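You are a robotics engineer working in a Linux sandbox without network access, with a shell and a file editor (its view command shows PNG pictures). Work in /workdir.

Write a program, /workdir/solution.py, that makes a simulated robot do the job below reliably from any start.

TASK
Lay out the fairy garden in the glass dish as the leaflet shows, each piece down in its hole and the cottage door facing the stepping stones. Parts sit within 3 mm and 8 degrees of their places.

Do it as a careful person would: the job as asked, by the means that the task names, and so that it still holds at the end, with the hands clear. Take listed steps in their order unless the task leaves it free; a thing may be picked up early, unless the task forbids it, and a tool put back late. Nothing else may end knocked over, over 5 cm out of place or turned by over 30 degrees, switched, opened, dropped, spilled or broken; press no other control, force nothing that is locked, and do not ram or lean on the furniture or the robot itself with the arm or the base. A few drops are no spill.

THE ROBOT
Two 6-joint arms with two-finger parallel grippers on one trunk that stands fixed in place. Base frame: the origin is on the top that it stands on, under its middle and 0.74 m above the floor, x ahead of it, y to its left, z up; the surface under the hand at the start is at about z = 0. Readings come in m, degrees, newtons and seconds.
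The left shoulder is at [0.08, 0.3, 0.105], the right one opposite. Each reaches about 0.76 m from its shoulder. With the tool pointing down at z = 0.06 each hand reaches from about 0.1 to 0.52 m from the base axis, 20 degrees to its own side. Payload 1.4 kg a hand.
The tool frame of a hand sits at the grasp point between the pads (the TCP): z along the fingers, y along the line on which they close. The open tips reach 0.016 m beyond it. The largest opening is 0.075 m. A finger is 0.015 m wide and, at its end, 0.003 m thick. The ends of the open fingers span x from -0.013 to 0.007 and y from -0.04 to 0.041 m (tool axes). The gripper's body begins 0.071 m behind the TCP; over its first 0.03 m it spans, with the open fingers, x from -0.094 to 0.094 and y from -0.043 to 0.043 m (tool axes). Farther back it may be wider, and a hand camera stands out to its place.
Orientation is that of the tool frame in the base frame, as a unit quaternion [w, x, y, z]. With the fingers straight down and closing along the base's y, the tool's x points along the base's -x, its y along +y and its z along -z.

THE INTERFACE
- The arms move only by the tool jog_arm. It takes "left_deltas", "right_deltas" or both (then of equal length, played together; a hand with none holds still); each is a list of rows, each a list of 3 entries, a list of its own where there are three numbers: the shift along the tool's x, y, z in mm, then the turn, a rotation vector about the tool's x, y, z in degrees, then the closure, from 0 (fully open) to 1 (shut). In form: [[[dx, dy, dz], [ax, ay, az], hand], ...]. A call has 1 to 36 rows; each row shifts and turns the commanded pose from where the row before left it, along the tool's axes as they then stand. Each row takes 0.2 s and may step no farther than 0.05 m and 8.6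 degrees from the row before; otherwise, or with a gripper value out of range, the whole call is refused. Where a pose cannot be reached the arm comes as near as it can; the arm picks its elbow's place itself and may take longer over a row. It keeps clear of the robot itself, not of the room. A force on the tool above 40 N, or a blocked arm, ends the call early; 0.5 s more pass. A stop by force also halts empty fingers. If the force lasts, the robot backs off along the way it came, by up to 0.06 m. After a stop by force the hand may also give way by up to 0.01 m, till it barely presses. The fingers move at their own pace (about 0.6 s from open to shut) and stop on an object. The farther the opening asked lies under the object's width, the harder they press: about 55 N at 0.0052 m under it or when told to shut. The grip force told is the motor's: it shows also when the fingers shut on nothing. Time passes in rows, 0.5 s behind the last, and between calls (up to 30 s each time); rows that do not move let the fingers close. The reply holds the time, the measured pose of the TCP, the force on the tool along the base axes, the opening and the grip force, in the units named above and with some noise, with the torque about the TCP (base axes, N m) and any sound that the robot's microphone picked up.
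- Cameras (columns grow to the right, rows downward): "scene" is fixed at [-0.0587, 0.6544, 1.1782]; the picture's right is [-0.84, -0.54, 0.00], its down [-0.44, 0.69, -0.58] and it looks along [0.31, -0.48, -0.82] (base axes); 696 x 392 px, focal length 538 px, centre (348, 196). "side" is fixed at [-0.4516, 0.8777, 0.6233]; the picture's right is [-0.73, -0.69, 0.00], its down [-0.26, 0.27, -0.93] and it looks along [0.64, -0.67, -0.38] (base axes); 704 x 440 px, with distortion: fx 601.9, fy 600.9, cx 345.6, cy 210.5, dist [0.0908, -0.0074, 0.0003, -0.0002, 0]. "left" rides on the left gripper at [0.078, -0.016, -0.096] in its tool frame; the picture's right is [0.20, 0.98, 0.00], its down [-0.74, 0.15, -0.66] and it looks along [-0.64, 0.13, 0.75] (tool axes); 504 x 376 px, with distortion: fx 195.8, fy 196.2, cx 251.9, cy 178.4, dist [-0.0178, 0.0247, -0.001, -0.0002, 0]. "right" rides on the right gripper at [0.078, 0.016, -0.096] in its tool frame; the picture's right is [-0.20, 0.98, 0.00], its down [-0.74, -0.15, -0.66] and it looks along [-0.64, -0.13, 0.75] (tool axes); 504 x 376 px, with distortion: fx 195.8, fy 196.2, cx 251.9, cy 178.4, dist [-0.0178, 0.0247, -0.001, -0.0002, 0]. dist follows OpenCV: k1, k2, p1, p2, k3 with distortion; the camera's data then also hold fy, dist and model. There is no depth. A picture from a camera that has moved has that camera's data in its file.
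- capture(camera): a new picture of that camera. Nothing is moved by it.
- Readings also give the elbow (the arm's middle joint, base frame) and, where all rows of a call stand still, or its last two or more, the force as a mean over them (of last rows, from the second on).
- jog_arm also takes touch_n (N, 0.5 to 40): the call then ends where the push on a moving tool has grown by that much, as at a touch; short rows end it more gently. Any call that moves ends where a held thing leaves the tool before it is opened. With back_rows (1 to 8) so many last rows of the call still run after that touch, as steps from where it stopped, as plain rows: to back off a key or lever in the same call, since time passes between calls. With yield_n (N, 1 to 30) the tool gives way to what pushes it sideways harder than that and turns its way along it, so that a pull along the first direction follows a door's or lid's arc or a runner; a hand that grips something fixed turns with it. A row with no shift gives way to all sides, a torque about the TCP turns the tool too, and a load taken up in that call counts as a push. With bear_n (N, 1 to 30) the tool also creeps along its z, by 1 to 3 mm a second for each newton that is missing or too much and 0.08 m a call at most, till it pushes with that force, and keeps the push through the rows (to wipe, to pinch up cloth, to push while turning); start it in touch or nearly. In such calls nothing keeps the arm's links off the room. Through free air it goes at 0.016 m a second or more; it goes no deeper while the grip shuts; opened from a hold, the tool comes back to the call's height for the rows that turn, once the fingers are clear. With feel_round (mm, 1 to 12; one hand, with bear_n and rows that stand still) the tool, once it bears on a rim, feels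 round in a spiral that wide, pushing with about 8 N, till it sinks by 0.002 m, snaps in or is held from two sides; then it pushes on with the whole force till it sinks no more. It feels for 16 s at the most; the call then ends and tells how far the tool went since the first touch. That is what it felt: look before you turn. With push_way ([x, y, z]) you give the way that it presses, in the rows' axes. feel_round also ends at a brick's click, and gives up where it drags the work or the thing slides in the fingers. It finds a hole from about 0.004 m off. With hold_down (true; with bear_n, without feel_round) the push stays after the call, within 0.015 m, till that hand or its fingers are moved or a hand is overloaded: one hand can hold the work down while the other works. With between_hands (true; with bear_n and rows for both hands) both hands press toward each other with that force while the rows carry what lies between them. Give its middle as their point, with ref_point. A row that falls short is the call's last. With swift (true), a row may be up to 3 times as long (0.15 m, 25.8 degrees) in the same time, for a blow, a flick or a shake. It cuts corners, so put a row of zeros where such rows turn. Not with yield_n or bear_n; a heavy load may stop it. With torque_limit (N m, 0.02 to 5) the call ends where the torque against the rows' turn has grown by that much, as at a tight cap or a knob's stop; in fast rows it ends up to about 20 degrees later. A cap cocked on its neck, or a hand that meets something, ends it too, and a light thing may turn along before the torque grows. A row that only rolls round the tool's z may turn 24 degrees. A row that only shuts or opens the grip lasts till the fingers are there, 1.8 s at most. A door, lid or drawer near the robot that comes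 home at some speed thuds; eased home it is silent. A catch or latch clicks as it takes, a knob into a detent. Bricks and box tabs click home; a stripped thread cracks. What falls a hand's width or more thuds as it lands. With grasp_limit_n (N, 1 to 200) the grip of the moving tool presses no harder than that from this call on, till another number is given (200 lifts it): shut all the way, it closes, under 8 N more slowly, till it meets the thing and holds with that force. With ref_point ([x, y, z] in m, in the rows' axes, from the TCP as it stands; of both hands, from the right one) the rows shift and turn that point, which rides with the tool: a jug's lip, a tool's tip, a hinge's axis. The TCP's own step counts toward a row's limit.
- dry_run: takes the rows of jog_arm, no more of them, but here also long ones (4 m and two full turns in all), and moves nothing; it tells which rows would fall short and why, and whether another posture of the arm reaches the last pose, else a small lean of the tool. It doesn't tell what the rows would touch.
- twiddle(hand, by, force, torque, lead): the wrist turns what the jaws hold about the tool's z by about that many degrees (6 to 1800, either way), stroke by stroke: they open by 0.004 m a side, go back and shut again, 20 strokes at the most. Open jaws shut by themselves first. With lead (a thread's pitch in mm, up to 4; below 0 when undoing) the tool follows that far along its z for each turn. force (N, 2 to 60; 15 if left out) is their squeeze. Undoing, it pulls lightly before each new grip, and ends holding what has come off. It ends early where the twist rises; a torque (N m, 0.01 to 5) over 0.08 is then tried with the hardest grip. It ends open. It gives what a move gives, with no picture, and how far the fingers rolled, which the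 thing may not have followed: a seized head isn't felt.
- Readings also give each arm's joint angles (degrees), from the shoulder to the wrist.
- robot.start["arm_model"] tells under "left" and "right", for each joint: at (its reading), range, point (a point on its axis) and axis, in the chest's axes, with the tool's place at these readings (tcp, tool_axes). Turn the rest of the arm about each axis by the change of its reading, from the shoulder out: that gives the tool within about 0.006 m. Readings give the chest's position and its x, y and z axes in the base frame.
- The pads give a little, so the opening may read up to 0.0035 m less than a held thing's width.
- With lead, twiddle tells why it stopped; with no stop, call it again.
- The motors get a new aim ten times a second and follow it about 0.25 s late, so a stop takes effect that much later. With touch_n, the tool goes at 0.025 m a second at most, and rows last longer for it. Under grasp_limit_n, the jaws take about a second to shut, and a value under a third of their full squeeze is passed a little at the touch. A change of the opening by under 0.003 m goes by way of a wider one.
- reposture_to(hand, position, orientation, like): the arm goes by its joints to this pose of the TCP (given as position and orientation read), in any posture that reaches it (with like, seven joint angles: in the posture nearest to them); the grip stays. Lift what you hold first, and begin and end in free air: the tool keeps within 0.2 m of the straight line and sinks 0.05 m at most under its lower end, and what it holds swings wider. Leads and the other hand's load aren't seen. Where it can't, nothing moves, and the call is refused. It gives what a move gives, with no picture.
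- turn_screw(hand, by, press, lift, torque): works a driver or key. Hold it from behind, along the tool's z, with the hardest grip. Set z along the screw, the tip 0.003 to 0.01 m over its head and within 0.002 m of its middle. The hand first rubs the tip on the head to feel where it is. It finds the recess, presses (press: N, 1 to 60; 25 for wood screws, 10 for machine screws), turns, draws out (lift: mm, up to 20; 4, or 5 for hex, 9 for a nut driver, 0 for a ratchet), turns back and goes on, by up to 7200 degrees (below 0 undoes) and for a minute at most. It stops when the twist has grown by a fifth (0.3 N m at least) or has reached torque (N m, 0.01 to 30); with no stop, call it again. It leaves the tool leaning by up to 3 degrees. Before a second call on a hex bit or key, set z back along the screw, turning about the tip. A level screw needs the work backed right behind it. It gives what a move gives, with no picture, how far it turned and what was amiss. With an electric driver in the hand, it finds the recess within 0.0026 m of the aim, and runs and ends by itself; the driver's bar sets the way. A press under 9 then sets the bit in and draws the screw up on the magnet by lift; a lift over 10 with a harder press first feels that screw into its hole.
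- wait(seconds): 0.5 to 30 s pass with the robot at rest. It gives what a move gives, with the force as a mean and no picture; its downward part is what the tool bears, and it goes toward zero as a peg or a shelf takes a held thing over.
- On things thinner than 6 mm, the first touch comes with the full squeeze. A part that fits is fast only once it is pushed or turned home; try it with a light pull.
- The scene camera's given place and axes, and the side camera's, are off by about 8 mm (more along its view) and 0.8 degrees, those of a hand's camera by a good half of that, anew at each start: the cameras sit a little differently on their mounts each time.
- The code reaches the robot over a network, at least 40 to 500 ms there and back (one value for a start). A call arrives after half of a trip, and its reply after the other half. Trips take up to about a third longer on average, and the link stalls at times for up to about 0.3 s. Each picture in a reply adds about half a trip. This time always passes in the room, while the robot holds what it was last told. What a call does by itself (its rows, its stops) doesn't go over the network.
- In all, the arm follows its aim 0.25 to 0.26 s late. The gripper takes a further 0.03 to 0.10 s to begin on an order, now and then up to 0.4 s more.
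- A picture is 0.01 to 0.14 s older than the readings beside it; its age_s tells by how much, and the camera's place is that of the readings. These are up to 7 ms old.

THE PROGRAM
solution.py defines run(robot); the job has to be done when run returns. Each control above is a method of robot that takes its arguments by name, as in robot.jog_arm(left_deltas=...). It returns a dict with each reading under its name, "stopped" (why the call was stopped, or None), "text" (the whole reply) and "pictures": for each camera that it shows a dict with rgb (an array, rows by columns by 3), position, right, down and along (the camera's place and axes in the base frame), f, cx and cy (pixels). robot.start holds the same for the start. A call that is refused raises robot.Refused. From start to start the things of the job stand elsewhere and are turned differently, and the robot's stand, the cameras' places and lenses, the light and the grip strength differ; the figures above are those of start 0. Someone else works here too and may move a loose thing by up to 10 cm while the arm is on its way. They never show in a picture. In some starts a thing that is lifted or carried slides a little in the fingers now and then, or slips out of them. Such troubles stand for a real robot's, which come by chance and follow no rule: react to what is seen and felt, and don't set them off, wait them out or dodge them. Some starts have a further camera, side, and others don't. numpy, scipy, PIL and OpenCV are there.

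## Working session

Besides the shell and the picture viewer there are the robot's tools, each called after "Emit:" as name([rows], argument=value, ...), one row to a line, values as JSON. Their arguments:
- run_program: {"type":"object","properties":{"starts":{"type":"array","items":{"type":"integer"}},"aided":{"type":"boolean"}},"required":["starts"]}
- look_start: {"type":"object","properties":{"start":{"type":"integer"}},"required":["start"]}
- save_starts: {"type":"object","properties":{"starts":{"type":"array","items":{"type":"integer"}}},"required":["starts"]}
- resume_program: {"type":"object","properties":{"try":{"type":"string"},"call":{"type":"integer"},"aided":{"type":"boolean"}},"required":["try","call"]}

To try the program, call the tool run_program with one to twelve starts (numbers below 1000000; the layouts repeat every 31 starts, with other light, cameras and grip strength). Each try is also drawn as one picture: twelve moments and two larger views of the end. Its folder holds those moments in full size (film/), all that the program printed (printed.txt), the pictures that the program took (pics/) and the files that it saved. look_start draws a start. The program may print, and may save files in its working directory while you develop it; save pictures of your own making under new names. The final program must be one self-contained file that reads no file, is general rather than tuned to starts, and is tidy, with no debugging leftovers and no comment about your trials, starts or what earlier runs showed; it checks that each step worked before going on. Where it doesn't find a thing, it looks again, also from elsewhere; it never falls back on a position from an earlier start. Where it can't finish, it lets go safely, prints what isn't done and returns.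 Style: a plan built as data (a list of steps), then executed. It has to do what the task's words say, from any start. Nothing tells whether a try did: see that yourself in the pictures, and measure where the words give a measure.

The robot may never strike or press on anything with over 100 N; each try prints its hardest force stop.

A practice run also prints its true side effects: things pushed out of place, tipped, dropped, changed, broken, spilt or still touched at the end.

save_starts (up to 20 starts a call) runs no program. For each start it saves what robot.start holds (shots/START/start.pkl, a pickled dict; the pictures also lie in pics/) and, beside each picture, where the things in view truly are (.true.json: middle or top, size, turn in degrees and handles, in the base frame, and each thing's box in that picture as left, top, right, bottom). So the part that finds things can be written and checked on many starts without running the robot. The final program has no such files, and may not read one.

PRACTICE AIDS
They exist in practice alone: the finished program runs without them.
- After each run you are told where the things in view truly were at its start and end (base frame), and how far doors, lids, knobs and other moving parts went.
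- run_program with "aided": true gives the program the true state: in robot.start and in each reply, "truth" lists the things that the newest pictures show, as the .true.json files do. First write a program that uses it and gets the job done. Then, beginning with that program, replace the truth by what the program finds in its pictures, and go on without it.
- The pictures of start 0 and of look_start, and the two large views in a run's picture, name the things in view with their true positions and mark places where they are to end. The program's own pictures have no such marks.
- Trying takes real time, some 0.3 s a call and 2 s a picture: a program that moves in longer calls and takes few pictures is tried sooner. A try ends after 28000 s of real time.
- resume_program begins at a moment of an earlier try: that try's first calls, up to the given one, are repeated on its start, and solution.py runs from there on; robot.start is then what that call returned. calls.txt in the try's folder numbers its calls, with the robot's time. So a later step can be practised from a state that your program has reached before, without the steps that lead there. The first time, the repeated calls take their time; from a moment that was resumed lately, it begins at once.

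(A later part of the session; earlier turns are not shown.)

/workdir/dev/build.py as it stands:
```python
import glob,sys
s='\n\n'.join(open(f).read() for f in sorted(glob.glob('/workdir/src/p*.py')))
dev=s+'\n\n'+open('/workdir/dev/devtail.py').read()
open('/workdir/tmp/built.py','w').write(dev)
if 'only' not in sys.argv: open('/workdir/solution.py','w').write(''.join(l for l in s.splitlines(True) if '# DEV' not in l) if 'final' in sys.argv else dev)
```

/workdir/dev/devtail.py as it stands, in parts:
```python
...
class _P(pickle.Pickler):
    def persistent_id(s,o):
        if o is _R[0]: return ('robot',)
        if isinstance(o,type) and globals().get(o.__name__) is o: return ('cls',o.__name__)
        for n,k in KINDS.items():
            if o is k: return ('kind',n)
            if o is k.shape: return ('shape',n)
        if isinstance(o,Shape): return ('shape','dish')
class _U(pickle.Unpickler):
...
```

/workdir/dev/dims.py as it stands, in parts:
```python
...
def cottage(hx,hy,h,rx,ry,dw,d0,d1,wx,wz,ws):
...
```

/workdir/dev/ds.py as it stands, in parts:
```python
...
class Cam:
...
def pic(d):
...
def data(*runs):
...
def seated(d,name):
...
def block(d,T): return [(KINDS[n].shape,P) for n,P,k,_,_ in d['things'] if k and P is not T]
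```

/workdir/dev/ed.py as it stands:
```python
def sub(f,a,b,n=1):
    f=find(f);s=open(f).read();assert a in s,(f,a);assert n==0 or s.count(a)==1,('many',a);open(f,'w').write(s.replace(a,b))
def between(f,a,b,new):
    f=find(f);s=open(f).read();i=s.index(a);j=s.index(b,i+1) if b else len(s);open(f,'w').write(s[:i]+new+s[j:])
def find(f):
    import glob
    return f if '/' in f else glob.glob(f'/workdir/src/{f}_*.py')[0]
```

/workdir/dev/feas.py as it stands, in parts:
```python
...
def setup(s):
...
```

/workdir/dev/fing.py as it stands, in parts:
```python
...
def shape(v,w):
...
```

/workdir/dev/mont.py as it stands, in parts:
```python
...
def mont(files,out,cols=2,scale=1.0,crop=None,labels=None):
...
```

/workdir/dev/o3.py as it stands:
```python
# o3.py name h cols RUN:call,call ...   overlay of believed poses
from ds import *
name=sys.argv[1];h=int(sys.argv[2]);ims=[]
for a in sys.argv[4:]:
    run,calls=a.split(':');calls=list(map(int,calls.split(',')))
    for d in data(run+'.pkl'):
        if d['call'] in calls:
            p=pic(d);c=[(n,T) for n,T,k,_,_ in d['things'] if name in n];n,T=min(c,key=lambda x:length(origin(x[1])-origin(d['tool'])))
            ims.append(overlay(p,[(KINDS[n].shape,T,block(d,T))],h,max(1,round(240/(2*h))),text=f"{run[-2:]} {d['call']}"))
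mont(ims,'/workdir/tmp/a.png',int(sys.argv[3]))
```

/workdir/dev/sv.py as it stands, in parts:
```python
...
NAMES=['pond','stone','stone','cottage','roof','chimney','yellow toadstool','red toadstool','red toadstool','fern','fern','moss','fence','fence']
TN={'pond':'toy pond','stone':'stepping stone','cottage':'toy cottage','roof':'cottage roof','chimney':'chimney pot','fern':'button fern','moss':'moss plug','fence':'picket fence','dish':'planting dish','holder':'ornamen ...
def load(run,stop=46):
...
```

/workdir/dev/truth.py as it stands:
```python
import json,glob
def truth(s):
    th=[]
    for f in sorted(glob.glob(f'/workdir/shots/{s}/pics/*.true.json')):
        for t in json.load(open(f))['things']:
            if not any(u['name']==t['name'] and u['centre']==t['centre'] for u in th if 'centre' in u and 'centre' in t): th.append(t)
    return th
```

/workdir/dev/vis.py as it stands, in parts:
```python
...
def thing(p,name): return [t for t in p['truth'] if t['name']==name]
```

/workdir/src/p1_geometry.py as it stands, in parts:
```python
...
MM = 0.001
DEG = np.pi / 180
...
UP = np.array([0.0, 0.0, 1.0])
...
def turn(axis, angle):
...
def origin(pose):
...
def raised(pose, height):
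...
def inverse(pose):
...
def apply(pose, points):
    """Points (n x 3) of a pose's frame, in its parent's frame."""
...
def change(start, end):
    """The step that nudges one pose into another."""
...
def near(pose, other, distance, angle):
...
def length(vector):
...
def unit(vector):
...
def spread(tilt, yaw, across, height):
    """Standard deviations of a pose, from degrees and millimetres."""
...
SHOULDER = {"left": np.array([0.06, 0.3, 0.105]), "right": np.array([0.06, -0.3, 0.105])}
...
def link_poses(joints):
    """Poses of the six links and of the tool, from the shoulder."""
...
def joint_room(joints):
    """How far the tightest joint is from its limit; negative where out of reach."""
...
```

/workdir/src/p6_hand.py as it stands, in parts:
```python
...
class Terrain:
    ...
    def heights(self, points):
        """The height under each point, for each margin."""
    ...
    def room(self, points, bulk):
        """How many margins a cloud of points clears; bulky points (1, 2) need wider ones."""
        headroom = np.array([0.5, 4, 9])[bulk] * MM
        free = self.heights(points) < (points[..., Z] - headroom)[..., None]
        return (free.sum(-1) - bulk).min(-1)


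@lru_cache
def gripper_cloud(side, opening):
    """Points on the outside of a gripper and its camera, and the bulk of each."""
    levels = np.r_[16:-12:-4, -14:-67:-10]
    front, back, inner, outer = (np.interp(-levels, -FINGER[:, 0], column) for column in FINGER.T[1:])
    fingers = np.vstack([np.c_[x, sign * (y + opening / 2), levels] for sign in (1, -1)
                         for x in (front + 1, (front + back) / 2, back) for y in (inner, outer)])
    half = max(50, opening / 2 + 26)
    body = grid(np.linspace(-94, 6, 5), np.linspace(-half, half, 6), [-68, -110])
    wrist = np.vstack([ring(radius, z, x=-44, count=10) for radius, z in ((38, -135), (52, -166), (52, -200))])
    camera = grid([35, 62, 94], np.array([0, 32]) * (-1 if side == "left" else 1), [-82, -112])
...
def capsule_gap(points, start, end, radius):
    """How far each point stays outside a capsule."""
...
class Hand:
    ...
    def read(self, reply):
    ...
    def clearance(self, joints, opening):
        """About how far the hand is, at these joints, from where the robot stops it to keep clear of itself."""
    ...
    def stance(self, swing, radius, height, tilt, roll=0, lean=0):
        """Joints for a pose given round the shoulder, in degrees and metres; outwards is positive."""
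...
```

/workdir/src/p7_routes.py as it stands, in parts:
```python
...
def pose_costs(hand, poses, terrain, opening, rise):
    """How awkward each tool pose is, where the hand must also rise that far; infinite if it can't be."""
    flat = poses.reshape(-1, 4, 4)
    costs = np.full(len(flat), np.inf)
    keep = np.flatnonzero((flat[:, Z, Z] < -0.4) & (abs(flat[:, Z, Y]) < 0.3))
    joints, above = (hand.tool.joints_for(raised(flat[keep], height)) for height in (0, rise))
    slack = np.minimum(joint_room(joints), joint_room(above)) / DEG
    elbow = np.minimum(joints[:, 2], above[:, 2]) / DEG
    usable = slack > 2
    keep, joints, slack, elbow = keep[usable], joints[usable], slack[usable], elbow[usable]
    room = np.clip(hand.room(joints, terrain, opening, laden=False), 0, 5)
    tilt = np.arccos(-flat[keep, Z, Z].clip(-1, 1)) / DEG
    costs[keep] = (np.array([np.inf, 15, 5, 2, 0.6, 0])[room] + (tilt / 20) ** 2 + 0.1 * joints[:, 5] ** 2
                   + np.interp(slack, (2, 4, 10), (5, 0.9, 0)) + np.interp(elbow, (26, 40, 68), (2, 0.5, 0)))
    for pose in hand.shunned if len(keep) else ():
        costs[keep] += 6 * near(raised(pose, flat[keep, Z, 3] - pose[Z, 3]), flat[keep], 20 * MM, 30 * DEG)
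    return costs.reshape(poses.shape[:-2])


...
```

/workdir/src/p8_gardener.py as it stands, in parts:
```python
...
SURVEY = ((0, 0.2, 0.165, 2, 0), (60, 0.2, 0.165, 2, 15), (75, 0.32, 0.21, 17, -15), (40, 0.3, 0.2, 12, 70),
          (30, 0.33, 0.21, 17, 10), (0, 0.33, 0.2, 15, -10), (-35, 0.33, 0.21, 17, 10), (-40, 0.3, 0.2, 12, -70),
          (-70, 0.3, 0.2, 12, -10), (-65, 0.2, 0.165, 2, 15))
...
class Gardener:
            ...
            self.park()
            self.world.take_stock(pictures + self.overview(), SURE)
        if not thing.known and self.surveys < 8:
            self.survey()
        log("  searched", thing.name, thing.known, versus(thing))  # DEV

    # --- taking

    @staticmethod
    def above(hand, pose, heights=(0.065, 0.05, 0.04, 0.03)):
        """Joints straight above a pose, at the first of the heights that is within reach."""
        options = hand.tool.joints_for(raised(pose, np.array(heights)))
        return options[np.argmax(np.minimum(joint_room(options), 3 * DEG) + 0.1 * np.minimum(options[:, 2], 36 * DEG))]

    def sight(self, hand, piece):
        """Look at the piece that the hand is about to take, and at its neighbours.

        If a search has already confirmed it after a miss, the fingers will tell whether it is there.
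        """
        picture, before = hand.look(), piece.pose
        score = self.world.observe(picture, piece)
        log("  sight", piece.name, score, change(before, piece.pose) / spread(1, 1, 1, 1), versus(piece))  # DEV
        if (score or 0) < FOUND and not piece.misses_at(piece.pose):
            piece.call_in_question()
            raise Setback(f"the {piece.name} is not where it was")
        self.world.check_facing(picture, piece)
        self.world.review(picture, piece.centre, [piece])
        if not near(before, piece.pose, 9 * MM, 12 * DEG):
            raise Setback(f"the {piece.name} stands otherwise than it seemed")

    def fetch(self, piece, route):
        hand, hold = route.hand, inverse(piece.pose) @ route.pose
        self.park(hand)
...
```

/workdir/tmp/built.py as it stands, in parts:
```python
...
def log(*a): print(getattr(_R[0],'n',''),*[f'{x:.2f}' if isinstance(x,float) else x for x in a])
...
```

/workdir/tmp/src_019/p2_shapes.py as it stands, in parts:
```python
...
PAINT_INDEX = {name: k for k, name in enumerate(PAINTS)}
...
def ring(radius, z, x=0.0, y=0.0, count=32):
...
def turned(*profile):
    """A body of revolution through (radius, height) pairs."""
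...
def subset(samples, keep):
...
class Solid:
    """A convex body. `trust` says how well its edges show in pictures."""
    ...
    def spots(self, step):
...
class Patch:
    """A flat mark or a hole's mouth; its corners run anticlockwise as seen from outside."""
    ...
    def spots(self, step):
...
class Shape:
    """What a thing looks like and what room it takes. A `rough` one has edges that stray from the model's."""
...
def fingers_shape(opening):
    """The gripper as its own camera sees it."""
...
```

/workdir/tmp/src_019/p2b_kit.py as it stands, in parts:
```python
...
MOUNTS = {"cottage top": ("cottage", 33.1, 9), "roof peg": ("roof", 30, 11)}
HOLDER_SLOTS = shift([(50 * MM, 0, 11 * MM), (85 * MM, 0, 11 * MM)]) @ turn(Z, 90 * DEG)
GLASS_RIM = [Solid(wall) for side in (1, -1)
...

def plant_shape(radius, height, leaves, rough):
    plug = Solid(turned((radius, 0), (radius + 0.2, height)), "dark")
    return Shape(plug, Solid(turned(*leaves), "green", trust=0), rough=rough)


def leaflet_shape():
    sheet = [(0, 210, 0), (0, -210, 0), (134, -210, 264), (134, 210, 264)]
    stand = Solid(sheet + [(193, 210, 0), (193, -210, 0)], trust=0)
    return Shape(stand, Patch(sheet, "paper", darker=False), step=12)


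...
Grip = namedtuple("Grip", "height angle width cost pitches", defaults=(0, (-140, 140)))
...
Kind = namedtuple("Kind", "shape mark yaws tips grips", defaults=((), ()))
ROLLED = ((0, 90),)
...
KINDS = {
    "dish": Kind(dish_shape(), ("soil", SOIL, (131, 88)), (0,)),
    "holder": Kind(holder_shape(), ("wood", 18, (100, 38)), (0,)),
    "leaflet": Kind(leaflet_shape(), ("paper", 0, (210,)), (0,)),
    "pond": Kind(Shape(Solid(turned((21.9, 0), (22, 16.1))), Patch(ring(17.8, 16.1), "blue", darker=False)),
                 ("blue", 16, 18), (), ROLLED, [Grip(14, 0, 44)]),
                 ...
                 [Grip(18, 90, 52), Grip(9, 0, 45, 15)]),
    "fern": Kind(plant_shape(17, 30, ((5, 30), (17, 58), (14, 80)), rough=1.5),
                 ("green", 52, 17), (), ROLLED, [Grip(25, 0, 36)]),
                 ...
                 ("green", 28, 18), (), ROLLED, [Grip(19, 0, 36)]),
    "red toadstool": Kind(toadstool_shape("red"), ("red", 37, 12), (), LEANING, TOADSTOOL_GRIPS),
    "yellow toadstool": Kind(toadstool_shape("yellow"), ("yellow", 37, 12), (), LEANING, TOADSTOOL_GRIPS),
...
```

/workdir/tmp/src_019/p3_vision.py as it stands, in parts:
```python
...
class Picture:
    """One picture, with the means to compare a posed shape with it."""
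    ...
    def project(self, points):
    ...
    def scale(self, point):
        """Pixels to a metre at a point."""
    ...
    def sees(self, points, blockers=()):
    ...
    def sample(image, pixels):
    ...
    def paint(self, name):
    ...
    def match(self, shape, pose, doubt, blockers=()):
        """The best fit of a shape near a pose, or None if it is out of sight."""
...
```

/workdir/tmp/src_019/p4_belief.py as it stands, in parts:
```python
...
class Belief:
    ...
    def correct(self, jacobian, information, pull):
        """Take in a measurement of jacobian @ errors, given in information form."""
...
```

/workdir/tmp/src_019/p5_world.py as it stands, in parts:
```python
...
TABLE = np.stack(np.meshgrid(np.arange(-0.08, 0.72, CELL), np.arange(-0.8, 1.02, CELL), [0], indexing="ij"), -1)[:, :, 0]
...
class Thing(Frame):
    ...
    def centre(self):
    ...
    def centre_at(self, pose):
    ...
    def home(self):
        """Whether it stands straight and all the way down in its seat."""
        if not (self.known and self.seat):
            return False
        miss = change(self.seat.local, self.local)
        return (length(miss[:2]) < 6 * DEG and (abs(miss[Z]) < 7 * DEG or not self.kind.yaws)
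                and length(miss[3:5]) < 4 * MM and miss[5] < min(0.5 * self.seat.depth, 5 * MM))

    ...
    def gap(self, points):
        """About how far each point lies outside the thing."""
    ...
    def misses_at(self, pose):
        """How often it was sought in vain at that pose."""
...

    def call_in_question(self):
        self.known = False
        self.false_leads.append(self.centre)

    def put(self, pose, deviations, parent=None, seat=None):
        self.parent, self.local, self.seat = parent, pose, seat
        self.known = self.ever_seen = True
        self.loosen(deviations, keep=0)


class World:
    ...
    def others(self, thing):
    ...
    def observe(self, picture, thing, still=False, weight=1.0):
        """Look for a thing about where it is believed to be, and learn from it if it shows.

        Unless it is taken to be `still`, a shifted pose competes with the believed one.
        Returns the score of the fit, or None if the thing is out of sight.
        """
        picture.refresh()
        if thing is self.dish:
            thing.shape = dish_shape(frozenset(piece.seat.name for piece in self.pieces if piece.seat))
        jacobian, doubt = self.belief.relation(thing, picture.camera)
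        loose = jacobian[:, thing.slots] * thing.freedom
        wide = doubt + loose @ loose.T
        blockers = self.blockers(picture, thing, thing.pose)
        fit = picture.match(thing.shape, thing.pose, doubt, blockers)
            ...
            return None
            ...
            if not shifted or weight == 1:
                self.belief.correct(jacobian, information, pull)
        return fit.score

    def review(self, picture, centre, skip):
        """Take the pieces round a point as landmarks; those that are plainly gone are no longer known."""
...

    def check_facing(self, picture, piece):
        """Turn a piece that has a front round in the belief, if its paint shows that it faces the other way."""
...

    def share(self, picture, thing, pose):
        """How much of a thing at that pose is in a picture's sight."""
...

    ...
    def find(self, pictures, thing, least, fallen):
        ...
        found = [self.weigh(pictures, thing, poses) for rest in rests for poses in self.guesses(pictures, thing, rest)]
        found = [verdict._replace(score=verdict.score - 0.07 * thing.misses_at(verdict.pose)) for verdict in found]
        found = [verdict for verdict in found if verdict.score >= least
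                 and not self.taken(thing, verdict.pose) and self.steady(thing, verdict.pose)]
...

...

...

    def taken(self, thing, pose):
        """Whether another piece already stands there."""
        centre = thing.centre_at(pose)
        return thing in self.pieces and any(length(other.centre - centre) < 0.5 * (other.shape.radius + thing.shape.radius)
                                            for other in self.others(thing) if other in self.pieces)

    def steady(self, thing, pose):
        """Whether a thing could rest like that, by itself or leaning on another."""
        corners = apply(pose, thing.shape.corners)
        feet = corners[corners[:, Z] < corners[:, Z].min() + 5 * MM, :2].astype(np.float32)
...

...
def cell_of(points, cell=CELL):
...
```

View /workdir/tmp/a.png

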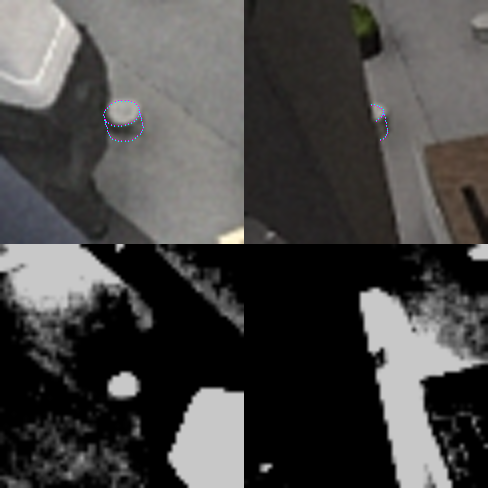

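View /workdir/tmp/b.png

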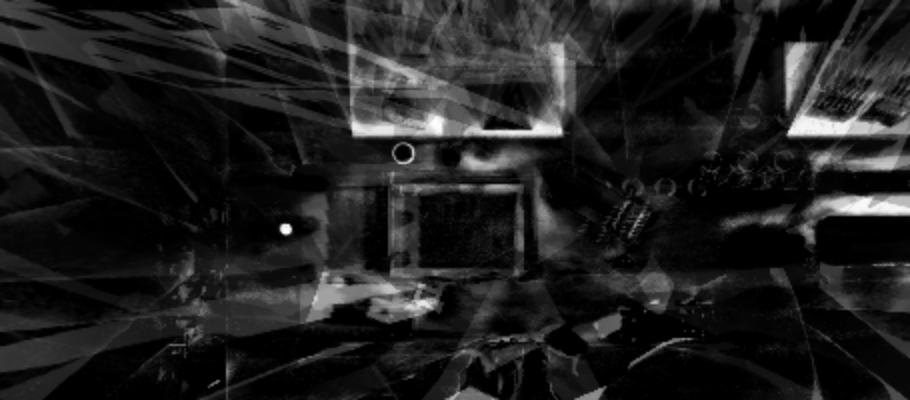

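```bash
cd /workdir/dev; cat > cov.py <<'E'
from feas import *
r,W,H=setup(0)
def cover(h,st):
    q=h.stance(*st);p=Picture(r.start['pictures'][h.side],h.camera,q,fingers_shape(75))
    pts=TABLE[::2,::2].reshape(-1,3)+.01*UP;s=p.sees(pts)*p.scale(pts)
    # the arms' bases and the own upper arm hide
    L=link_poses(q);occ=[(SHOULDER[k]*(1,1,0),SHOULDER[k]+.02*UP,.04) for k in SHOULDER]+[(origin(L[1])+SHOULDER[h.side],origin(L[2])+SHOULDER[h.side],.03),(np.zeros(3),UP*.07,.045)]
    for t in np.linspace(.1,1,25):
        for o in occ: s=s*(capsule_gap(p.eye+(pts-p.eye)*t,*o)>0)
    return s.reshape(TABLE[::2,::2].shape[:2]),q
def show(S,name):
    C=np.sort([cover(h,st)[0] for h in H for st in S],0)[-2]
    im=cv2.applyColorMap((np.clip(C/1000,0,1)*255).astype(np.uint8),cv2.COLORMAP_JET);im=cv2.resize(im,None,fx=4,fy=4,interpolation=0)
    v=[]
    for s in range(31):
        for t in truth(s):
            if 'centre' in t and t['name'] in list(TN.values())[:8]+['red toadstool','yellow toadstool']:
                c=cell_of(np.array(t['centre']));cv2.circle(im,tuple(int(x) for x in c[::-1]*2),2,(0,0,0),-1);v.append(C[tuple(c//2)])
    print(name,np.sort(v)[:24].round())
    return im[::-1,::-1].copy()
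if __name__=='__main__':
    S2=eval(sys.argv[1])
    for st in S2:
        q=H[0].stance(*st);P=apply(link_poses(q)[-1],gripper_cloud('left',75)[0])+SHOULDER['left'];print(st,(q/DEG).round(),H[0].clearance(q[None],.075)*1000,P.min(0),P.max(0))
    mont([show(SURVEY,'old'),show(S2,'new')],'/workdir/tmp/a.png',1)
E
python cov.py "((0,.2,.165,2,0),(-25,.2,.165,2,100),(60,.2,.165,2,15),(75,.32,.21,17,-15),(40,.3,.2,12,70),(30,.33,.21,17,10),(0,.33,.2,15,-10),(-35,.33,.21,17,10),(-40,.3,.2,12,-70),(-70,.3,.2,12,-10),(-65,.2,.165,2,15),(-55,.18,.165,2,110),(55,.18,.165,2,-110))"
```

```text
(0, 0.2, 0.165, 2, 0) [  0.  -7. 102.  83.  -0.   0.] [59.88] [0.16 0.24 0.15] [0.35 0.36 0.37]
(-25, 0.2, 0.165, 2, 100) [-12. -17. 110.  85.   0. -87.] [99.28] [0.17 0.12 0.15] [0.32 0.32 0.37]
(60, 0.2, 0.165, 2, 15) [ 63.  -8. 102.  83.   0. -12.] [66.52] [0.1  0.37 0.15] [0.24 0.58 0.37]
(75, 0.32, 0.21, 17, -15) [73.  7. 77. 79. -1. 13.] [105.18] [0.08 0.48 0.19] [0.24 0.7  0.43]
(40, 0.3, 0.2, 12, 70) [ 48.   1.  87.  80.   2. -62.] [145.18] [0.18 0.39 0.18] [0.34 0.59 0.41]
(30, 0.33, 0.21, 17, 10) [31. 10. 74. 79.  0. -9.] [112.76] [0.25 0.37 0.19] [0.44 0.56 0.43]
(0, 0.33, 0.2, 15, -10) [-1. 11. 74. 80. -0.  9.] [106.63] [0.27 0.22 0.18] [0.47 0.36 0.42]
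(-35, 0.33, 0.21, 17, 10) [-34.  10.  74.  79.   0.  -9.] [112.76] [0.21 0.03 0.19] [0.42 0.19 0.43]
(-40, 0.3, 0.2, 12, -70) [-48.   1.  87.  80.  -2.  62.] [145.18] [0.18 0.01 0.18] [0.34 0.22 0.41]
(-70, 0.3, 0.2, 12, -10) [-71.   7.  79.  82.  -0.   9.] [94.7] [ 0.09 -0.07  0.18] [0.24 0.13 0.42]
(-65, 0.2, 0.165, 2, 15) [-62.  -8. 102.  83.   0. -12.] [66.52] [0.06 0.01 0.15] [0.25 0.19 0.37]
(-55, 0.18, 0.165, 2, 110) [-40. -23. 114.  87.   1. -95.] [79.] [0.11 0.06 0.15] [0.27 0.27 0.37]
(55, 0.18, 0.165, 2, -110) [ 40. -23. 114.  87.  -1.  95.] [79.] [0.08 0.33 0.15] [0.27 0.52 0.37]
old [329. 329. 329. 333. 335. 336. 337. 337. 343. 343. 346. 346. 348. 348. 352. 355. 357. 357. 359. 361. 363. 364. 365. 370.]
new [346. 382. 383. 406. 408. 409. 453. 454. 462. 467. 469. 469. 474. 475. 477. 478. 484. 485. 486. 486. 486. 487. 489. 489.]
```

View /workdir/tmp/a.png

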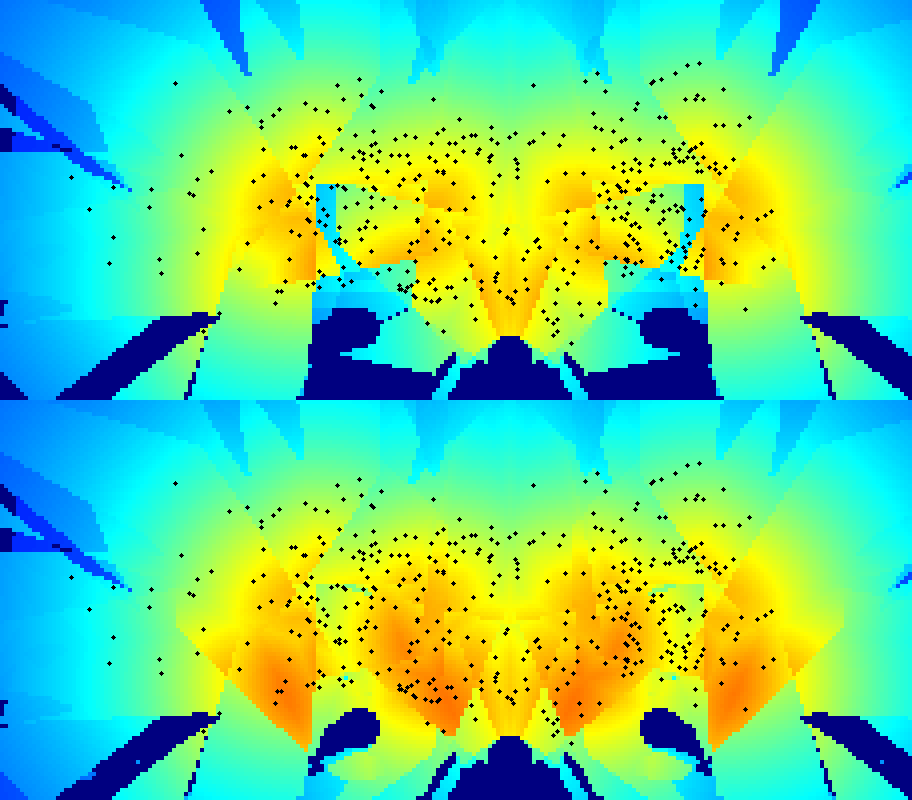

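```bash
cd /workdir/dev; cat > cov2.py <<'E'
from cov import *
dens=np.zeros(TABLE[::2,::2].shape[:2])
for s in range(31):
    for t in truth(s):
        if 'centre' in t and t['name'] in list(TN.values())[:8]+['red toadstool','yellow toadstool']: dens[tuple(cell_of(np.array(t['centre']))//2)]+=1
dens=np.sqrt(cv2.GaussianBlur(dens,(0,0),4))
cands=[(sw,*rht,ro) for sw in range(-80,91,15) for rht in ((.17,.165,5),(.2,.165,2),(.25,.17,5),(.31,.2,14)) for ro in (-105,-70,-35,0,35,70,105)]
cands=[c for c in cands if joint_room(H[0].stance(*c))>3*DEG and H[0].clearance(H[0].stance(*c)[None],.075)[0]>.045]
K={c:np.array([cover(h,c)[0] for h in H],np.float32) for c in cands+list(SURVEY)}
def val(C): return (dens*(np.log(C[-1]+100)+np.log(C[-2]+100)+np.log(C[-3]+100)*.5)).sum()/dens.sum()
def top(S): return np.sort(np.concatenate([K[c] for c in S]),0)[-3:]
S=list(SURVEY);print(len(cands),val(top(S)))
def best(S): T=top(S);return max(cands,key=lambda c:val(np.sort(np.concatenate([T,K[c]]),0)))
for k in range(2): S.append(best(S));print(S[-1],val(top(S)))
for k in range(12): S.pop(0);S.append(best(S))
print(val(top(S)),sorted(S))
mont([show(S,'new')],'/workdir/tmp/a.png',1)
E
time python cov2.py
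```

```text
285 16.16532097934407
(-5, 0.25, 0.17, 5, 70) 16.288851754438905
(10, 0.25, 0.17, 5, -105) 16.35482122538121
16.439627082699218 [(-80, 0.25, 0.17, 5, -70), (-50, 0.2, 0.165, 2, -70), (-35, 0.25, 0.17, 5, 70), (-35, 0.25, 0.17, 5, 105), (-5, 0.25, 0.17, 5, -105), (-5, 0.25, 0.17, 5, 35), (-5, 0.25, 0.17, 5, 70), (10, 0.25, 0.17, 5, 105), (25, 0.25, 0.17, 5, 35), (40, 0.25, 0.17, 5, 35), (55, 0.25, 0.17, 5, 35), (55, 0.25, 0.17, 5, 70)]
new [339. 392. 393. 394. 394. 434. 447. 447. 453. 453. 463. 470. 481. 483. 485. 485. 494. 495. 495. 497. 499. 499. 501. 501.]
real	1m30.238s
user	1m28.169s
sys	0m0.561s
```

View /workdir/tmp/a.png

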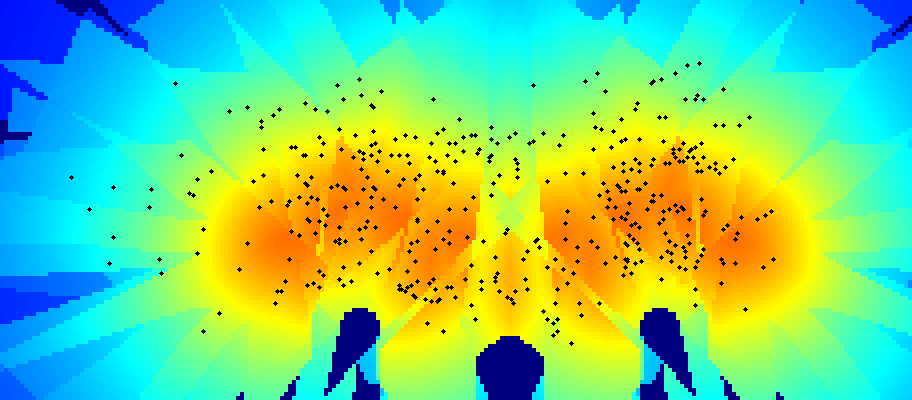

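```bash
cd /workdir/dev; python - <<'E'
from ed import *
between('p8','SURVEY = (','PARKED =','''SURVEY = ((0, 0.2, 0.165, 2, 0), (-5, 0.25, 0.17, 5, 70), (35, 0.22, 0.165, 3, 100), (60, 0.2, 0.165, 2, 15),
          (75, 0.32, 0.21, 17, -15), (40, 0.3, 0.2, 12, 70), (30, 0.33, 0.21, 17, 10), (0, 0.33, 0.2, 15, -10),
          (-35, 0.33, 0.21, 17, 10), (-65, 0.2, 0.165, 2, 15), (-70, 0.3, 0.2, 12, -10), (-40, 0.3, 0.2, 12, -70),
          (0, 0.24, 0.17, 5, -100))
''')
E
python cov.py SURVEY | tail -1; cat > door.py <<'E'
from ds import *
sh=KINDS['cottage'].shape;door=subset(sh.spots,sh.spots.paint==PAINT_INDEX['blue']);print(len(door.point))
R=[]
for d in data('016','018'):
    n,T,k,seat,held=[t for t in d['things'] if t[0]=='cottage'][0];u=[u for u in d['truth'] or [] if u['name']=='toy cottage']
    if not u or not k or length(apply(T,sh.centre[None])[0]-u[0]['centre'])>.012: continue
    p=pic(d)
    if p.scale(origin(T))<450 or not p.sees(origin(T)[None]).any(): continue
    bl=block(d,T);ok=np.cos(np.arctan2(T[1,0],T[0,0])-u[0]['yaw']*DEG)>0
    for fl in (0,1):
        P=T@turn(Z,np.pi*fl);pts=apply(P,door.point);seen=p.sees(pts,bl);c=unit(p.eye-pts[0])@P[:3,:3]@door.face[0]
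        if c>.1 and seen.mean()>.5:
            R.append((ok!=fl,c,p.scale(origin(T)),p.sample(p.paint('blue'),p.project(pts[seen])).mean()/100,int(d['run'].split('start')[1]),d['call'],ok))
R=np.array(R);np.save('/workdir/tmp/door.npy',R)
w=R[:,1]*R[:,2]
for lo,hi in ((0,150),(150,250),(250,350),(350,500),(500,700),(700,3000)):
    m=(w>=lo)&(w<hi);a=R[m&(R[:,0]==1),3];b=R[m&(R[:,0]==0),3];print(lo,len(a),np.percentile(a,[0,5,25,50]) if len(a) else '',len(b),np.percentile(b,[75,95,100]) if len(b) else '')
print(R[(R[:,0]==1)&(w>350)&(R[:,3]<.4)])
E
time python door.py
```

```text
new [346. 382. 400. 406. 408. 409. 460. 462. 467. 469. 469. 477. 478. 478. 484. 486. 490. 495. 502. 503. 503. 503. 508. 511.]
9
0 26 [0.   0.   0.   0.02] 2 [0. 0. 0.]
150 31 [0.05 0.1  0.35 0.57] 13 [0. 0. 0.]
250 133 [0.45 0.61 0.77 0.86] 36 [0. 0. 0.]
350 189 [0.27 0.63 0.83 0.91] 14 [0. 0. 0.]
500 191 [0.56 0.81 0.91 0.97] 17 [0. 0. 0.]
700 12 [0.53 0.79 1.   1.  ] 3 [0. 0. 0.]
[[  1.     0.46 892.51   0.27   3.   725.     1.  ]]
real	0m21.173s
user	0m17.202s
sys	0m2.368s
```

```bash
cd /workdir/dev; python - <<'E'
from ed import *
between('p5','    def check_facing(','    def share(','''    @staticmethod
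    def check_facing(picture, cottage, blockers):
        """Turn the cottage round in the belief, if a picture shows wall in place of its door or a door on its back."""
        door = subset(cottage.shape.spots, cottage.shape.spots.paint == PAINT_INDEX["blue"])
        for angle in (0, np.pi):
            pose = cottage.pose @ turn(Z, angle)
            points = apply(pose, door.point)
            head_on = unit(picture.eye - points[0]) @ pose[:3, :3] @ door.face[0]
            if head_on * picture.scale(points[0]) > 280 and picture.sees(points, blockers).mean() > 0.7:
                blue, cream = (picture.sample(picture.paint(paint), picture.project(points)).mean()
                               for paint in ("blue", "cream"))
                if blue > 25 if angle else blue < 5 and cream > 40:
                    log("    flipped", blue, cream)  # DEV
                    cottage.local = cottage.local @ turn(Z, np.pi)
                return

''')
sub('p5','''                self.belief.correct(jacobian, information, pull)
        return fit.score''','''                self.belief.correct(jacobian, information, pull)
                if thing.name == "cottage":
                    self.check_facing(picture, thing, blockers)
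        return fit.score''')
sub('p8','''        self.world.check_facing(picture, piece)
        self.world.review(picture, piece.centre, [piece])''','''        self.world.review(picture, piece.centre, [piece])''')
sub('p8','''        self.world.check_facing(picture, piece)
        base =''','''        base =''')
sub('p8','''            self.world.check_facing(picture, piece)
''','')
E
./lg 018_start19 158 190 '^$' 200; python q4.py 018_start19 174,176,183,188 0,0,504,376 1 2
```

```text
161 sight roof 0.68 [0 0 -0.1 0 -0.1 -0.0] | err [-0.8 2.3 -0.5] tilt 0/0 foot 0
163 hover 0 [-1.5 0.2 -1.1] [-0.2 0.1 0.2]
164 sight roof 0.67 [0 0 0 0.1 0 0] | err [-0.6 2.4 -0.5] tilt 0/0 foot 0
166 hover 0 [0.2 -1.0 -0.5] [0 0.3 -0.1]
168 down [-0.1 -0.1 0 -0.7 0.1 0.6] | err [-0.6 2.4 -0.5] tilt 0/0 foot 0
170 held 51.20 [0 0 0 0.6 0 -0.6] | err [-0.4 2.0 -0.5] tilt 0/1 foot 0
174 watch [66.7 nan] [-0.4 -1.1 -0.5 -0.6 0 -1.3] | err [-0.1 2.6 0.5] tilt 2/1 foot 033
175 hover 0 [0.6 1.0 0.8] [0.1 0 0.1]
176 watch [65.8 nan] [-0.1 0 -0.1 0.1 0 -0.2] | err [0.3 2.3 1.4] tilt 0/1 foot 004
177 hover 0 [-0.4 0.3 0.4] [0.1 -0.1 0]
179 landed 0 -0.3 of 0 [-0.5 -0.5 0.2 -0.3 -1.2 -0.3] [0.4 -0.9 8.0] | err [0.5 3.1 -0.2] tilt 1/2 foot -0.001
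183 verify 0.69 False | err [0.2 2.2 -0.5] tilt 0/0 foot 0
183 ROUTE roof left cost 0.2 tilt 0 width 52 cottage top [-74.2 27.9 92.1 59.7 2.7 -73.9]
188 sight roof 0.66 [0 0 0 0.2 0.1 0] | err [0.4 2.4 -0.5] tilt 0/0 foot 0
188 gone yellow toadstool 02 | err [0.1 16.4 12.7] tilt 0/77 foot -0.009
189 hover 0 [-0.5 -1.8 0.6] [-0.2 -0.4 0.3]
190 sight roof 0.57 [0 0 0 0.1 0 0] | err [0.4 2.4 -0.5] tilt 0/0 foot 0
```

View /workdir/tmp/a.png

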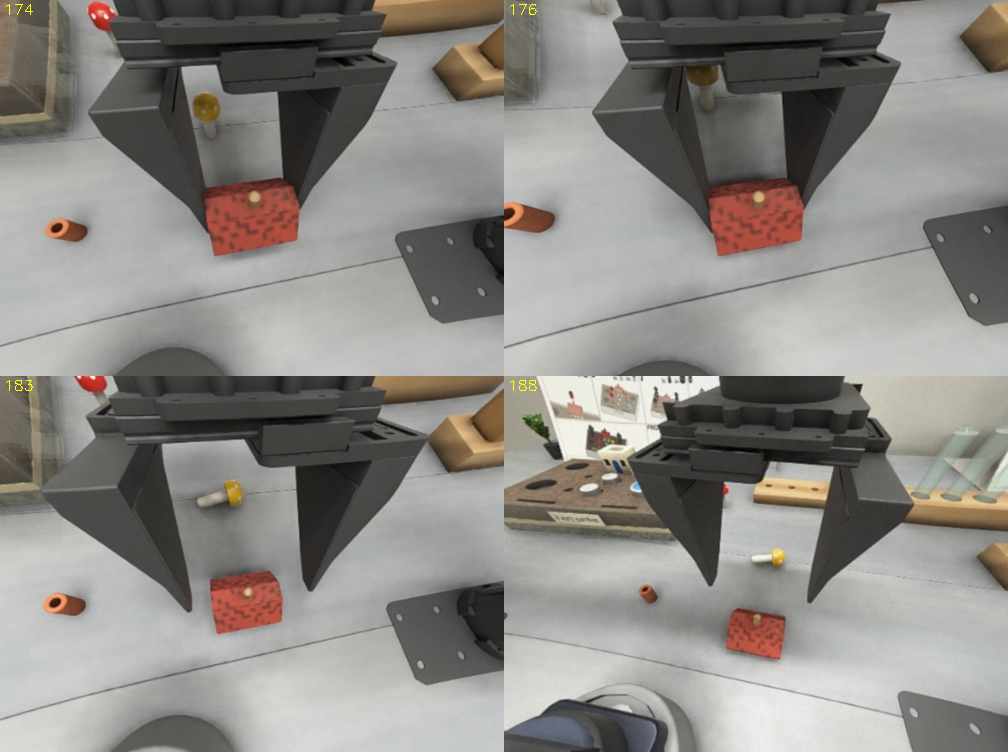

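```bash
cd /workdir/dev; cat > e2.py <<'E'
from ds import *
for d in data('018_start19'):
    if d['call'] in(174,176,183):
        T=[t[1] for t in d['things'] if t[0]=='yellow toadstool'][0]
        print(d['call'],d['width'],origin(d['tool']),np.arccos(-d['tool'][2,2])/DEG,apply(inverse(d['tool'])@T,np.array([[0,0,.0455],[0,0,.034]]))*1000,origin(T))
E
python e2.py; sed -n '177,184p' ../runs/018_start19/calls.txt | cut -c1-200
```

```text
174 0.0512 [ 0.12 -0.07  0.06] 19.342733607432777 [[-101.72   19.44  -19.2 ]
 [-105.53   19.44   -8.34]] [ 0.22 -0.05 -0.  ]
176 0.0512 [ 0.12 -0.07  0.03] 21.184583670878073 [[-91.32  20.83 -50.49]
 [-95.48  20.99 -39.77]] [ 0.22 -0.05 -0.  ]
183 0.075 [ 0.12 -0.07  0.06] 22.234818758689986 [[-102.59   21.1   -22.61]
 [-106.94   21.32  -11.97]] [ 0.23 -0.05 -0.  ]
177 280.3 s jog_arm
178 281.5 s jog_arm
179 282.5 s jog_arm
180 283.5 s jog_arm
181 284.7 s jog_arm
182 286.7 s jog_arm
183 287.0 s capture
184 287.6 s dry_run
```

```bash
cd /workdir/dev; python - <<'E'
from ed import *
sub('p6','''        headroom = np.array([0.5, 4, 9])[bulk] * MM
        free = self.heights(points) < (points[..., Z] - headroom)[..., None]
''','''        headroom = np.array([0.5, 4, 9])[bulk, None] * MM + 0.4 * self.CELL * np.outer(bulk, self.MARGINS)
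        free = self.heights(points) < points[..., Z, None] - headroom
''')
E
for a in "018_start3 378 397" "018_start30 380 397" "018_start19 615 633"; do ./lg $a 'hover|inspect (pond|stone|cott|roof|chim|red|yel|fence|moss)' 180; echo; done
```

```text
379 shifted fern 12.06 1.00 [-5.5 -6.4 0 -2.2 1.7 -0.8]
379 verify 0.62 False [5.6 -6.0 0 -1.5 -1.5 -1.0] | err [-5.5 4.7 -2.3] tilt 8/0 foot 034
382 shifted fern 15.71 1.00 [9.1 -1.8 0 -1.3 -2.6 3.3]
382 verify 0.53 False [8.0 2.6 -0.6 0.5 -2.7 1.4] | err [-7.3 -3.6 0.1] tilt 8/0 foot 034
382 ROUTE fern right cost 3.1 tilt 8 width 36 right fern [36.2 19.7 93.6 59.8 0.9 2.9]
387 sight fern 0.53 [-0.1 -0.4 0 -0.5 -0.3 1.0] | err [-9.9 -4.7 1.0] tilt 9/0 foot 034
389 sight fern 0.41 [-0.2 0.7 -0.1 -0.1 -0.2 -1.8] | err [-9.5 -5.0 -0.7] tilt 8/0 foot 034
394 down [-0.2 0.5 0.2 -0.4 0.5 -0.8] | err [-9.8 -5.1 -1.2] tilt 8/0 foot 034
396 held 37.40 [0 0.4 0 0.3 0 1.1] | err [-8.6 -6.4 -1.2] tilt 8/3 foot 033

381 watch [58.5 78.0] [0 -0.1 0 0.3 0.3 0.2] | err [0.4 0.7 -1.4] tilt 1/1 foot 082
383 watch [50.6 76.2] [0 -0.2 0 0 0 -0.3] | err [0.5 0.8 -1.8] tilt 0/0 foot 057
387 landed 0 16.8 of 16.0 [0.2 0 0.3 -0.2 1.0 0.8] [3.8 -1.2 8.1] | err [0.5 -1.0 -1.7] tilt 0/0 foot 034
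391 verify 0.56 True [0.4 0.2 0 0.2 -0.1 -0.2] | err [-0.1 0.5 -1.1] tilt 0/0 foot 034
394 shifted fern 32.13 1.00 [-5.7 -8.2 0 -3.5 1.1 2.0]
394 verify 0.55 False [7.7 -5.9 0 -0.8 -2.9 1.1] | err [-8.3 5.1 -0.5] tilt 10/0 foot 034
394 ROUTE fern left cost 2.2 tilt 15 width 36 left fern [-35.0 19.6 93.5 51.3 0.9 6.7]
397 sight fern 0.54 [-0.5 0.6 0 -0.4 0.7 -0.0] | err [-12.5 10.6 -0.4] tilt 10/0 foot 034

618 shifted fern 33.33 1.00 [-7.4 -3.6 0.1 -1.3 2.2 2.6]
629 inspect fern False [2.5 -7.8 0.1 -1.8 -0.9 1.8] | err [-3.7 8.6 0.5] tilt 8/0 foot 034
629 inspect fern True [-0.1 -0.2 0 0.3 -0.2 0.1] | err [0.8 0.2 -0.8] tilt 0/0 foot 034
629 ROUTE fern left cost 1.8 tilt 8 width 36 left fern [2.6 9.6 106.4 61.3 9.2 56.8]
```

```bash
cd /workdir/dev; python o3.py fern 60 4 018_start3:379,382,387,389 018_start30:391,394,397 018_start19:618
```

```text
(no output)
```

View /workdir/tmp/a.png

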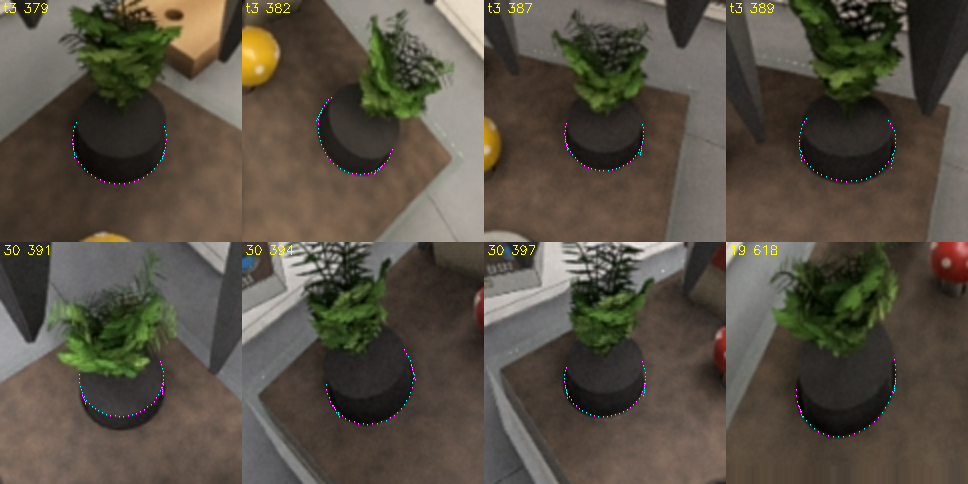

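```bash
cd /workdir/dev; python - <<'E'
from ed import *
between('p2b','def plant_shape','def leaflet_shape','''@lru_cache
def plant_shape(name, sunk=0):
    """A plug with its leaves. One that is `sunk` into the soil shows the mouth of its hole round it."""
    radius, height, leaves, rough = PLANTS[name]
    plug = Solid(turned((radius, 0), (radius + 0.2, height)), "dark")
    mouth = [Patch(ring(radius + 1.2, sunk))] if sunk else []
    return Shape(plug, Solid(turned(*leaves), "green", trust=0), *mouth, rough=rough)


''')
sub('p2b','HOLDER_SLOTS =','''# The plants: the radius and height of the plug, the profile of the leaves, and their roughness.
PLANTS = {"fern": (17, 30, ((5, 30), (17, 58), (14, 80)), 1.5), "moss": (18.1, 22, ((18.2, 22), (14, 31), (5, 36)), 3)}
HOLDER_SLOTS =''')
between('p2b','    "fern": Kind(','    "red toadstool"','''    "fern": Kind(plant_shape("fern"), ("green", 52, 17), (), ROLLED, [Grip(25, 0, 36)]),
    "moss": Kind(plant_shape("moss"), ("green", 28, 18), (), ROLLED, [Grip(19, 0, 36)]),
''')
sub('p5','''        self.known = self.ever_seen = True
''','''        self.known = self.ever_seen = True
        if self.name in PLANTS:
            self.shape = plant_shape(self.name, seat.depth / MM if seat else 0)
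''')
E
cat > e3.py <<'E'
from ds import *
R={}
for d in data('016','018'):
  for name,dep in (('fern',16),('moss',10)):
    for n,P,T in seated(d,name):
        p=pic(d)
        if p.scale(origin(P))<750: continue
        bl=block(d,T);D=np.diag(spread(.7,0,.8,.8)**2)
        for k,sh in enumerate((plant_shape(name),plant_shape(name,dep))):
            f=p.match(sh,P,D,bl)
            if f is None or f.shown<.25: continue
            o=p.match(sh,P,D+np.diag(spread(8/sh.rough,0,1.5,3)**2),bl);alt=bool(o and o.evidence>1.12*f.evidence);c=change(P,(o if alt else f).pose)
            R.setdefault((name,k),[]).append((f.score,alt,length(c[:2])/DEG,length(c[3:5])/MM,c[5]/MM))
for k,v in R.items(): v=np.array(v);print(k,len(v),'score',np.percentile(v[:,0],[0,5,25,50]),'alt',v[:,1].mean().round(2),'tilt',np.percentile(v[:,2],[50,90,97,100]),'xy',np.percentile(v[:,3],[50,90,100]),'z',np.percentile(v[:,4],[0,50,97,100]))
E
time python e3.py
```

```text
('fern', 0) 347 score [0.37 0.46 0.53 0.58] alt 0.05 tilt [0.41 0.68 8.06 9.84] xy [0.65 1.32 3.51] z [-3.06 -0.08  0.79  3.26]
('fern', 1) 344 score [0.37 0.45 0.54 0.59] alt 0.11 tilt [0.49 1.81 4.37 5.45] xy [0.73 1.87 5.32] z [-1.86  0.08  2.25  3.39]
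('moss', 0) 231 score [0.22 0.32 0.38 0.43] alt 0.44 tilt [0.57 5.19 6.11 7.25] xy [1.04 4.94 6.5 ] z [-6.57  0.21  2.89  3.72]
('moss', 1) 224 score [0.2  0.38 0.46 0.52] alt 0.23 tilt [0.47 3.64 4.94 6.93] xy [0.84 2.16 3.3 ] z [-2.07  0.59  3.04  5.14]
real	1m31.743s
user	1m25.325s
sys	0m3.022s
```

```bash
cd /workdir/dev; python - <<'E'
from ed import *
sub('p5','''        miss = change(self.seat.local, self.local)
''','''        miss = change(self.seat.local, self.local) / min(self.shape.rough, 1.5)
''')
sub('p5','''        found = [verdict._replace(score=verdict.score - 0.07 * thing.misses_at(verdict.pose)) for verdict in found]
''','''        found = [verdict._replace(score=verdict.score - thing.suspicion(verdict.pose)) for verdict in found]
''')
sub('p5','''    def call_in_question(self):''','''    def suspicion(self, pose):
        """What to take off the score of a find. Many pale things pass for a stone, above all for one on its side."""
        return 0.07 * self.misses_at(pose) + 0.1 * (self.name == "stone") * (1 + (pose[Z, Z] < 0.9))

    def call_in_question(self):''')
between('p5','    def taken(','    def steady(','''    def taken(self, thing, pose):
        """Whether a piece at that pose would run into something else."""
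        centre = thing.centre_at(pose)
        return thing in self.pieces and any(
            length(other.centre - centre) < 0.5 * (other.shape.radius + thing.shape.radius) if other in self.pieces
            else other.gap(centre[None])[0] < (5 * MM if other in self.leaflets else -6 * MM)
            for other in self.others(thing))

''')
sub('p7','''        costs[keep] += 6 * near(raised(pose, flat[keep, Z, 3] - pose[Z, 3]), flat[keep], 20 * MM, 30 * DEG)
''','''        level = raised(pose, flat[keep, Z, 3] - pose[Z, 3])
        costs[keep] += sum(cost * near(level, flat[keep], 20 * MM, angle * DEG) for angle, cost in ((30, 6), (8, 14)))
''')
s=open('devtail.py').read()
s=s.replace("        if isinstance(o,Shape): return ('shape','dish')","        if isinstance(o,Shape): return ('shape','dish' if o.radius>.1 else 'fern' if o.radius>.035 else 'moss')")
open('devtail.py','w').write(s)
E
(python feas.py $(seq 0 15) > ../tmp/f0.txt 2>&1 &) ; time python feas.py $(seq 16 30) > ../tmp/f1.txt 2>&1; sleep 20; cat ../tmp/f0.txt ../tmp/f1.txt
```

```text
0 1 s chi:r25(8) yel:r25(7) fer:?
1 2 s sto:l35(15)l0(0) yel:FAIL mos:FAIL
2 1 s roo:r10(6)
3 1 s mos:l0(5)
4 2 s red:r5(10)l5(2) fen:r25(10)
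5 1 s chi:r25(12)
6 2 s roo:r0(13)l5(1) yel:r20(9)
7 1 s 
8 1 s 
9 1 s 
10 2 s cot:r15(9)r0w44(0) fen:r15(8)
11 2 s cot:r0(8)l0(0) fen:r25(7)
12 1 s 
13 2 s cot:r0(8)l0(1) roo:l5(6) chi:? mos:l15(8)
14 3 s red:r0(9)l10(1) fen:l20(6)
15 1 s 
16 1 s 
17 3 s chi:r30(8) yel:r20(6) red:r0(9)l10(2) fen:r25w4(20)
18 1 s roo:r10(11)r5(1)
19 2 s roo:r20(15)l0(0) red:r45(14) fen:r40w4(27)
20 1 s 
21 2 s cot:r5(8)l0(0)
22 2 s sto:FAIL cot:r20(11)l0(0) fen:l30(10)
23 2 s fer:l40(18)l0(1)
24 1 s sto:l30(11)
25 2 s cot:r5(8)
26 1 s roo:r15w45(26)l5(1) fen:r30w4(20)
27 1 s cot:r25w44(6) red:r15(7)
28 1 s roo:r10(10)l5(1) red:r15(6)
29 1 s 
30 1 s cot:r25(5) red:FAIL
real	0m25.221s
user	0m22.557s
sys	0m0.895s
```

```bash
cd /workdir/dev; python feas.py 010_start1 018_start22 018_start30; python - <<'E'
from truth import truth
import numpy as np
for s in (1,22,30):
    print(s,[(t['name'][:7],t['centre'][:2],t['tilt'],t['yaw'],round(float(np.hypot(t['centre'][0]-.06,abs(t['centre'][1])-.3)),3)) for t in truth(s) if 'centre' in t and (np.hypot(t['centre'][0]-.06,abs(t['centre'][1])-.3)>.5 or t['tilt'])])
E
```

```text
010_start1 1 s pon:l20(7) sto:l20(5) sto:l35(17)l0(1) yel:l19(7) mos:FAIL
018_start22 1 s cot:r20(10)l0w44(0) fen:l30(10)
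018_start30 3 s cot:r25(5) red:r14(28)l37(13)
1 [('steppin', [0.299, 0.845], 0, 161.0, 0.595), ('steppin', [0.244, 0.795], 0, 65.0, 0.528), ('toy pon', [0.341, 0.72], 0, 174.0, 0.505), ('moss pl', [0.365, 0.879], 0, 84.0, 0.654), ('yellow ', [0.219, 0.15], 36, 5.0, 0.219)]
22 [('toy cot', [0.557, -0.147], 0, 162.0, 0.52)]
30 [('toy cot', [0.594, -0.376], 0, -173.0, 0.539), ('red toa', [0.354, -0.183], 77, 131.0, 0.316)]
```

```bash
cd /workdir/dev; python - <<'E'
from ed import *
sub('p6','np.array([0.5, 4, 9])[bulk, None]','np.array([0.5, 3, 6])[bulk, None]')
sub('p2b','[Grip(19, 0, 36)]','[Grip(19, 0, 36), Grip(23, 0, 36, 10)]')
E
python feas.py 010_start1 018_start30 018_start19 018_start26 018_start5 018_start4; python build.py
```

```text
010_start1 2 s pon:l20(7) sto:l20(5) sto:l35(17)l0(1) yel:l14(6) mos:l50(55)
018_start30 3 s cot:r25(5) red:r14(26)r42(12)
018_start19 2 s roo:l20(16)l0(0) red:l35(9) fer:l20(5) fen:r40w4(27)
018_start26 1 s roo:r15w45(27)l5(1) fen:r30w4(23)
018_start5 1 s sto:? chi:r20(11)
018_start4 2 s red:r10(11)l5(2) fen:r30(15)
```

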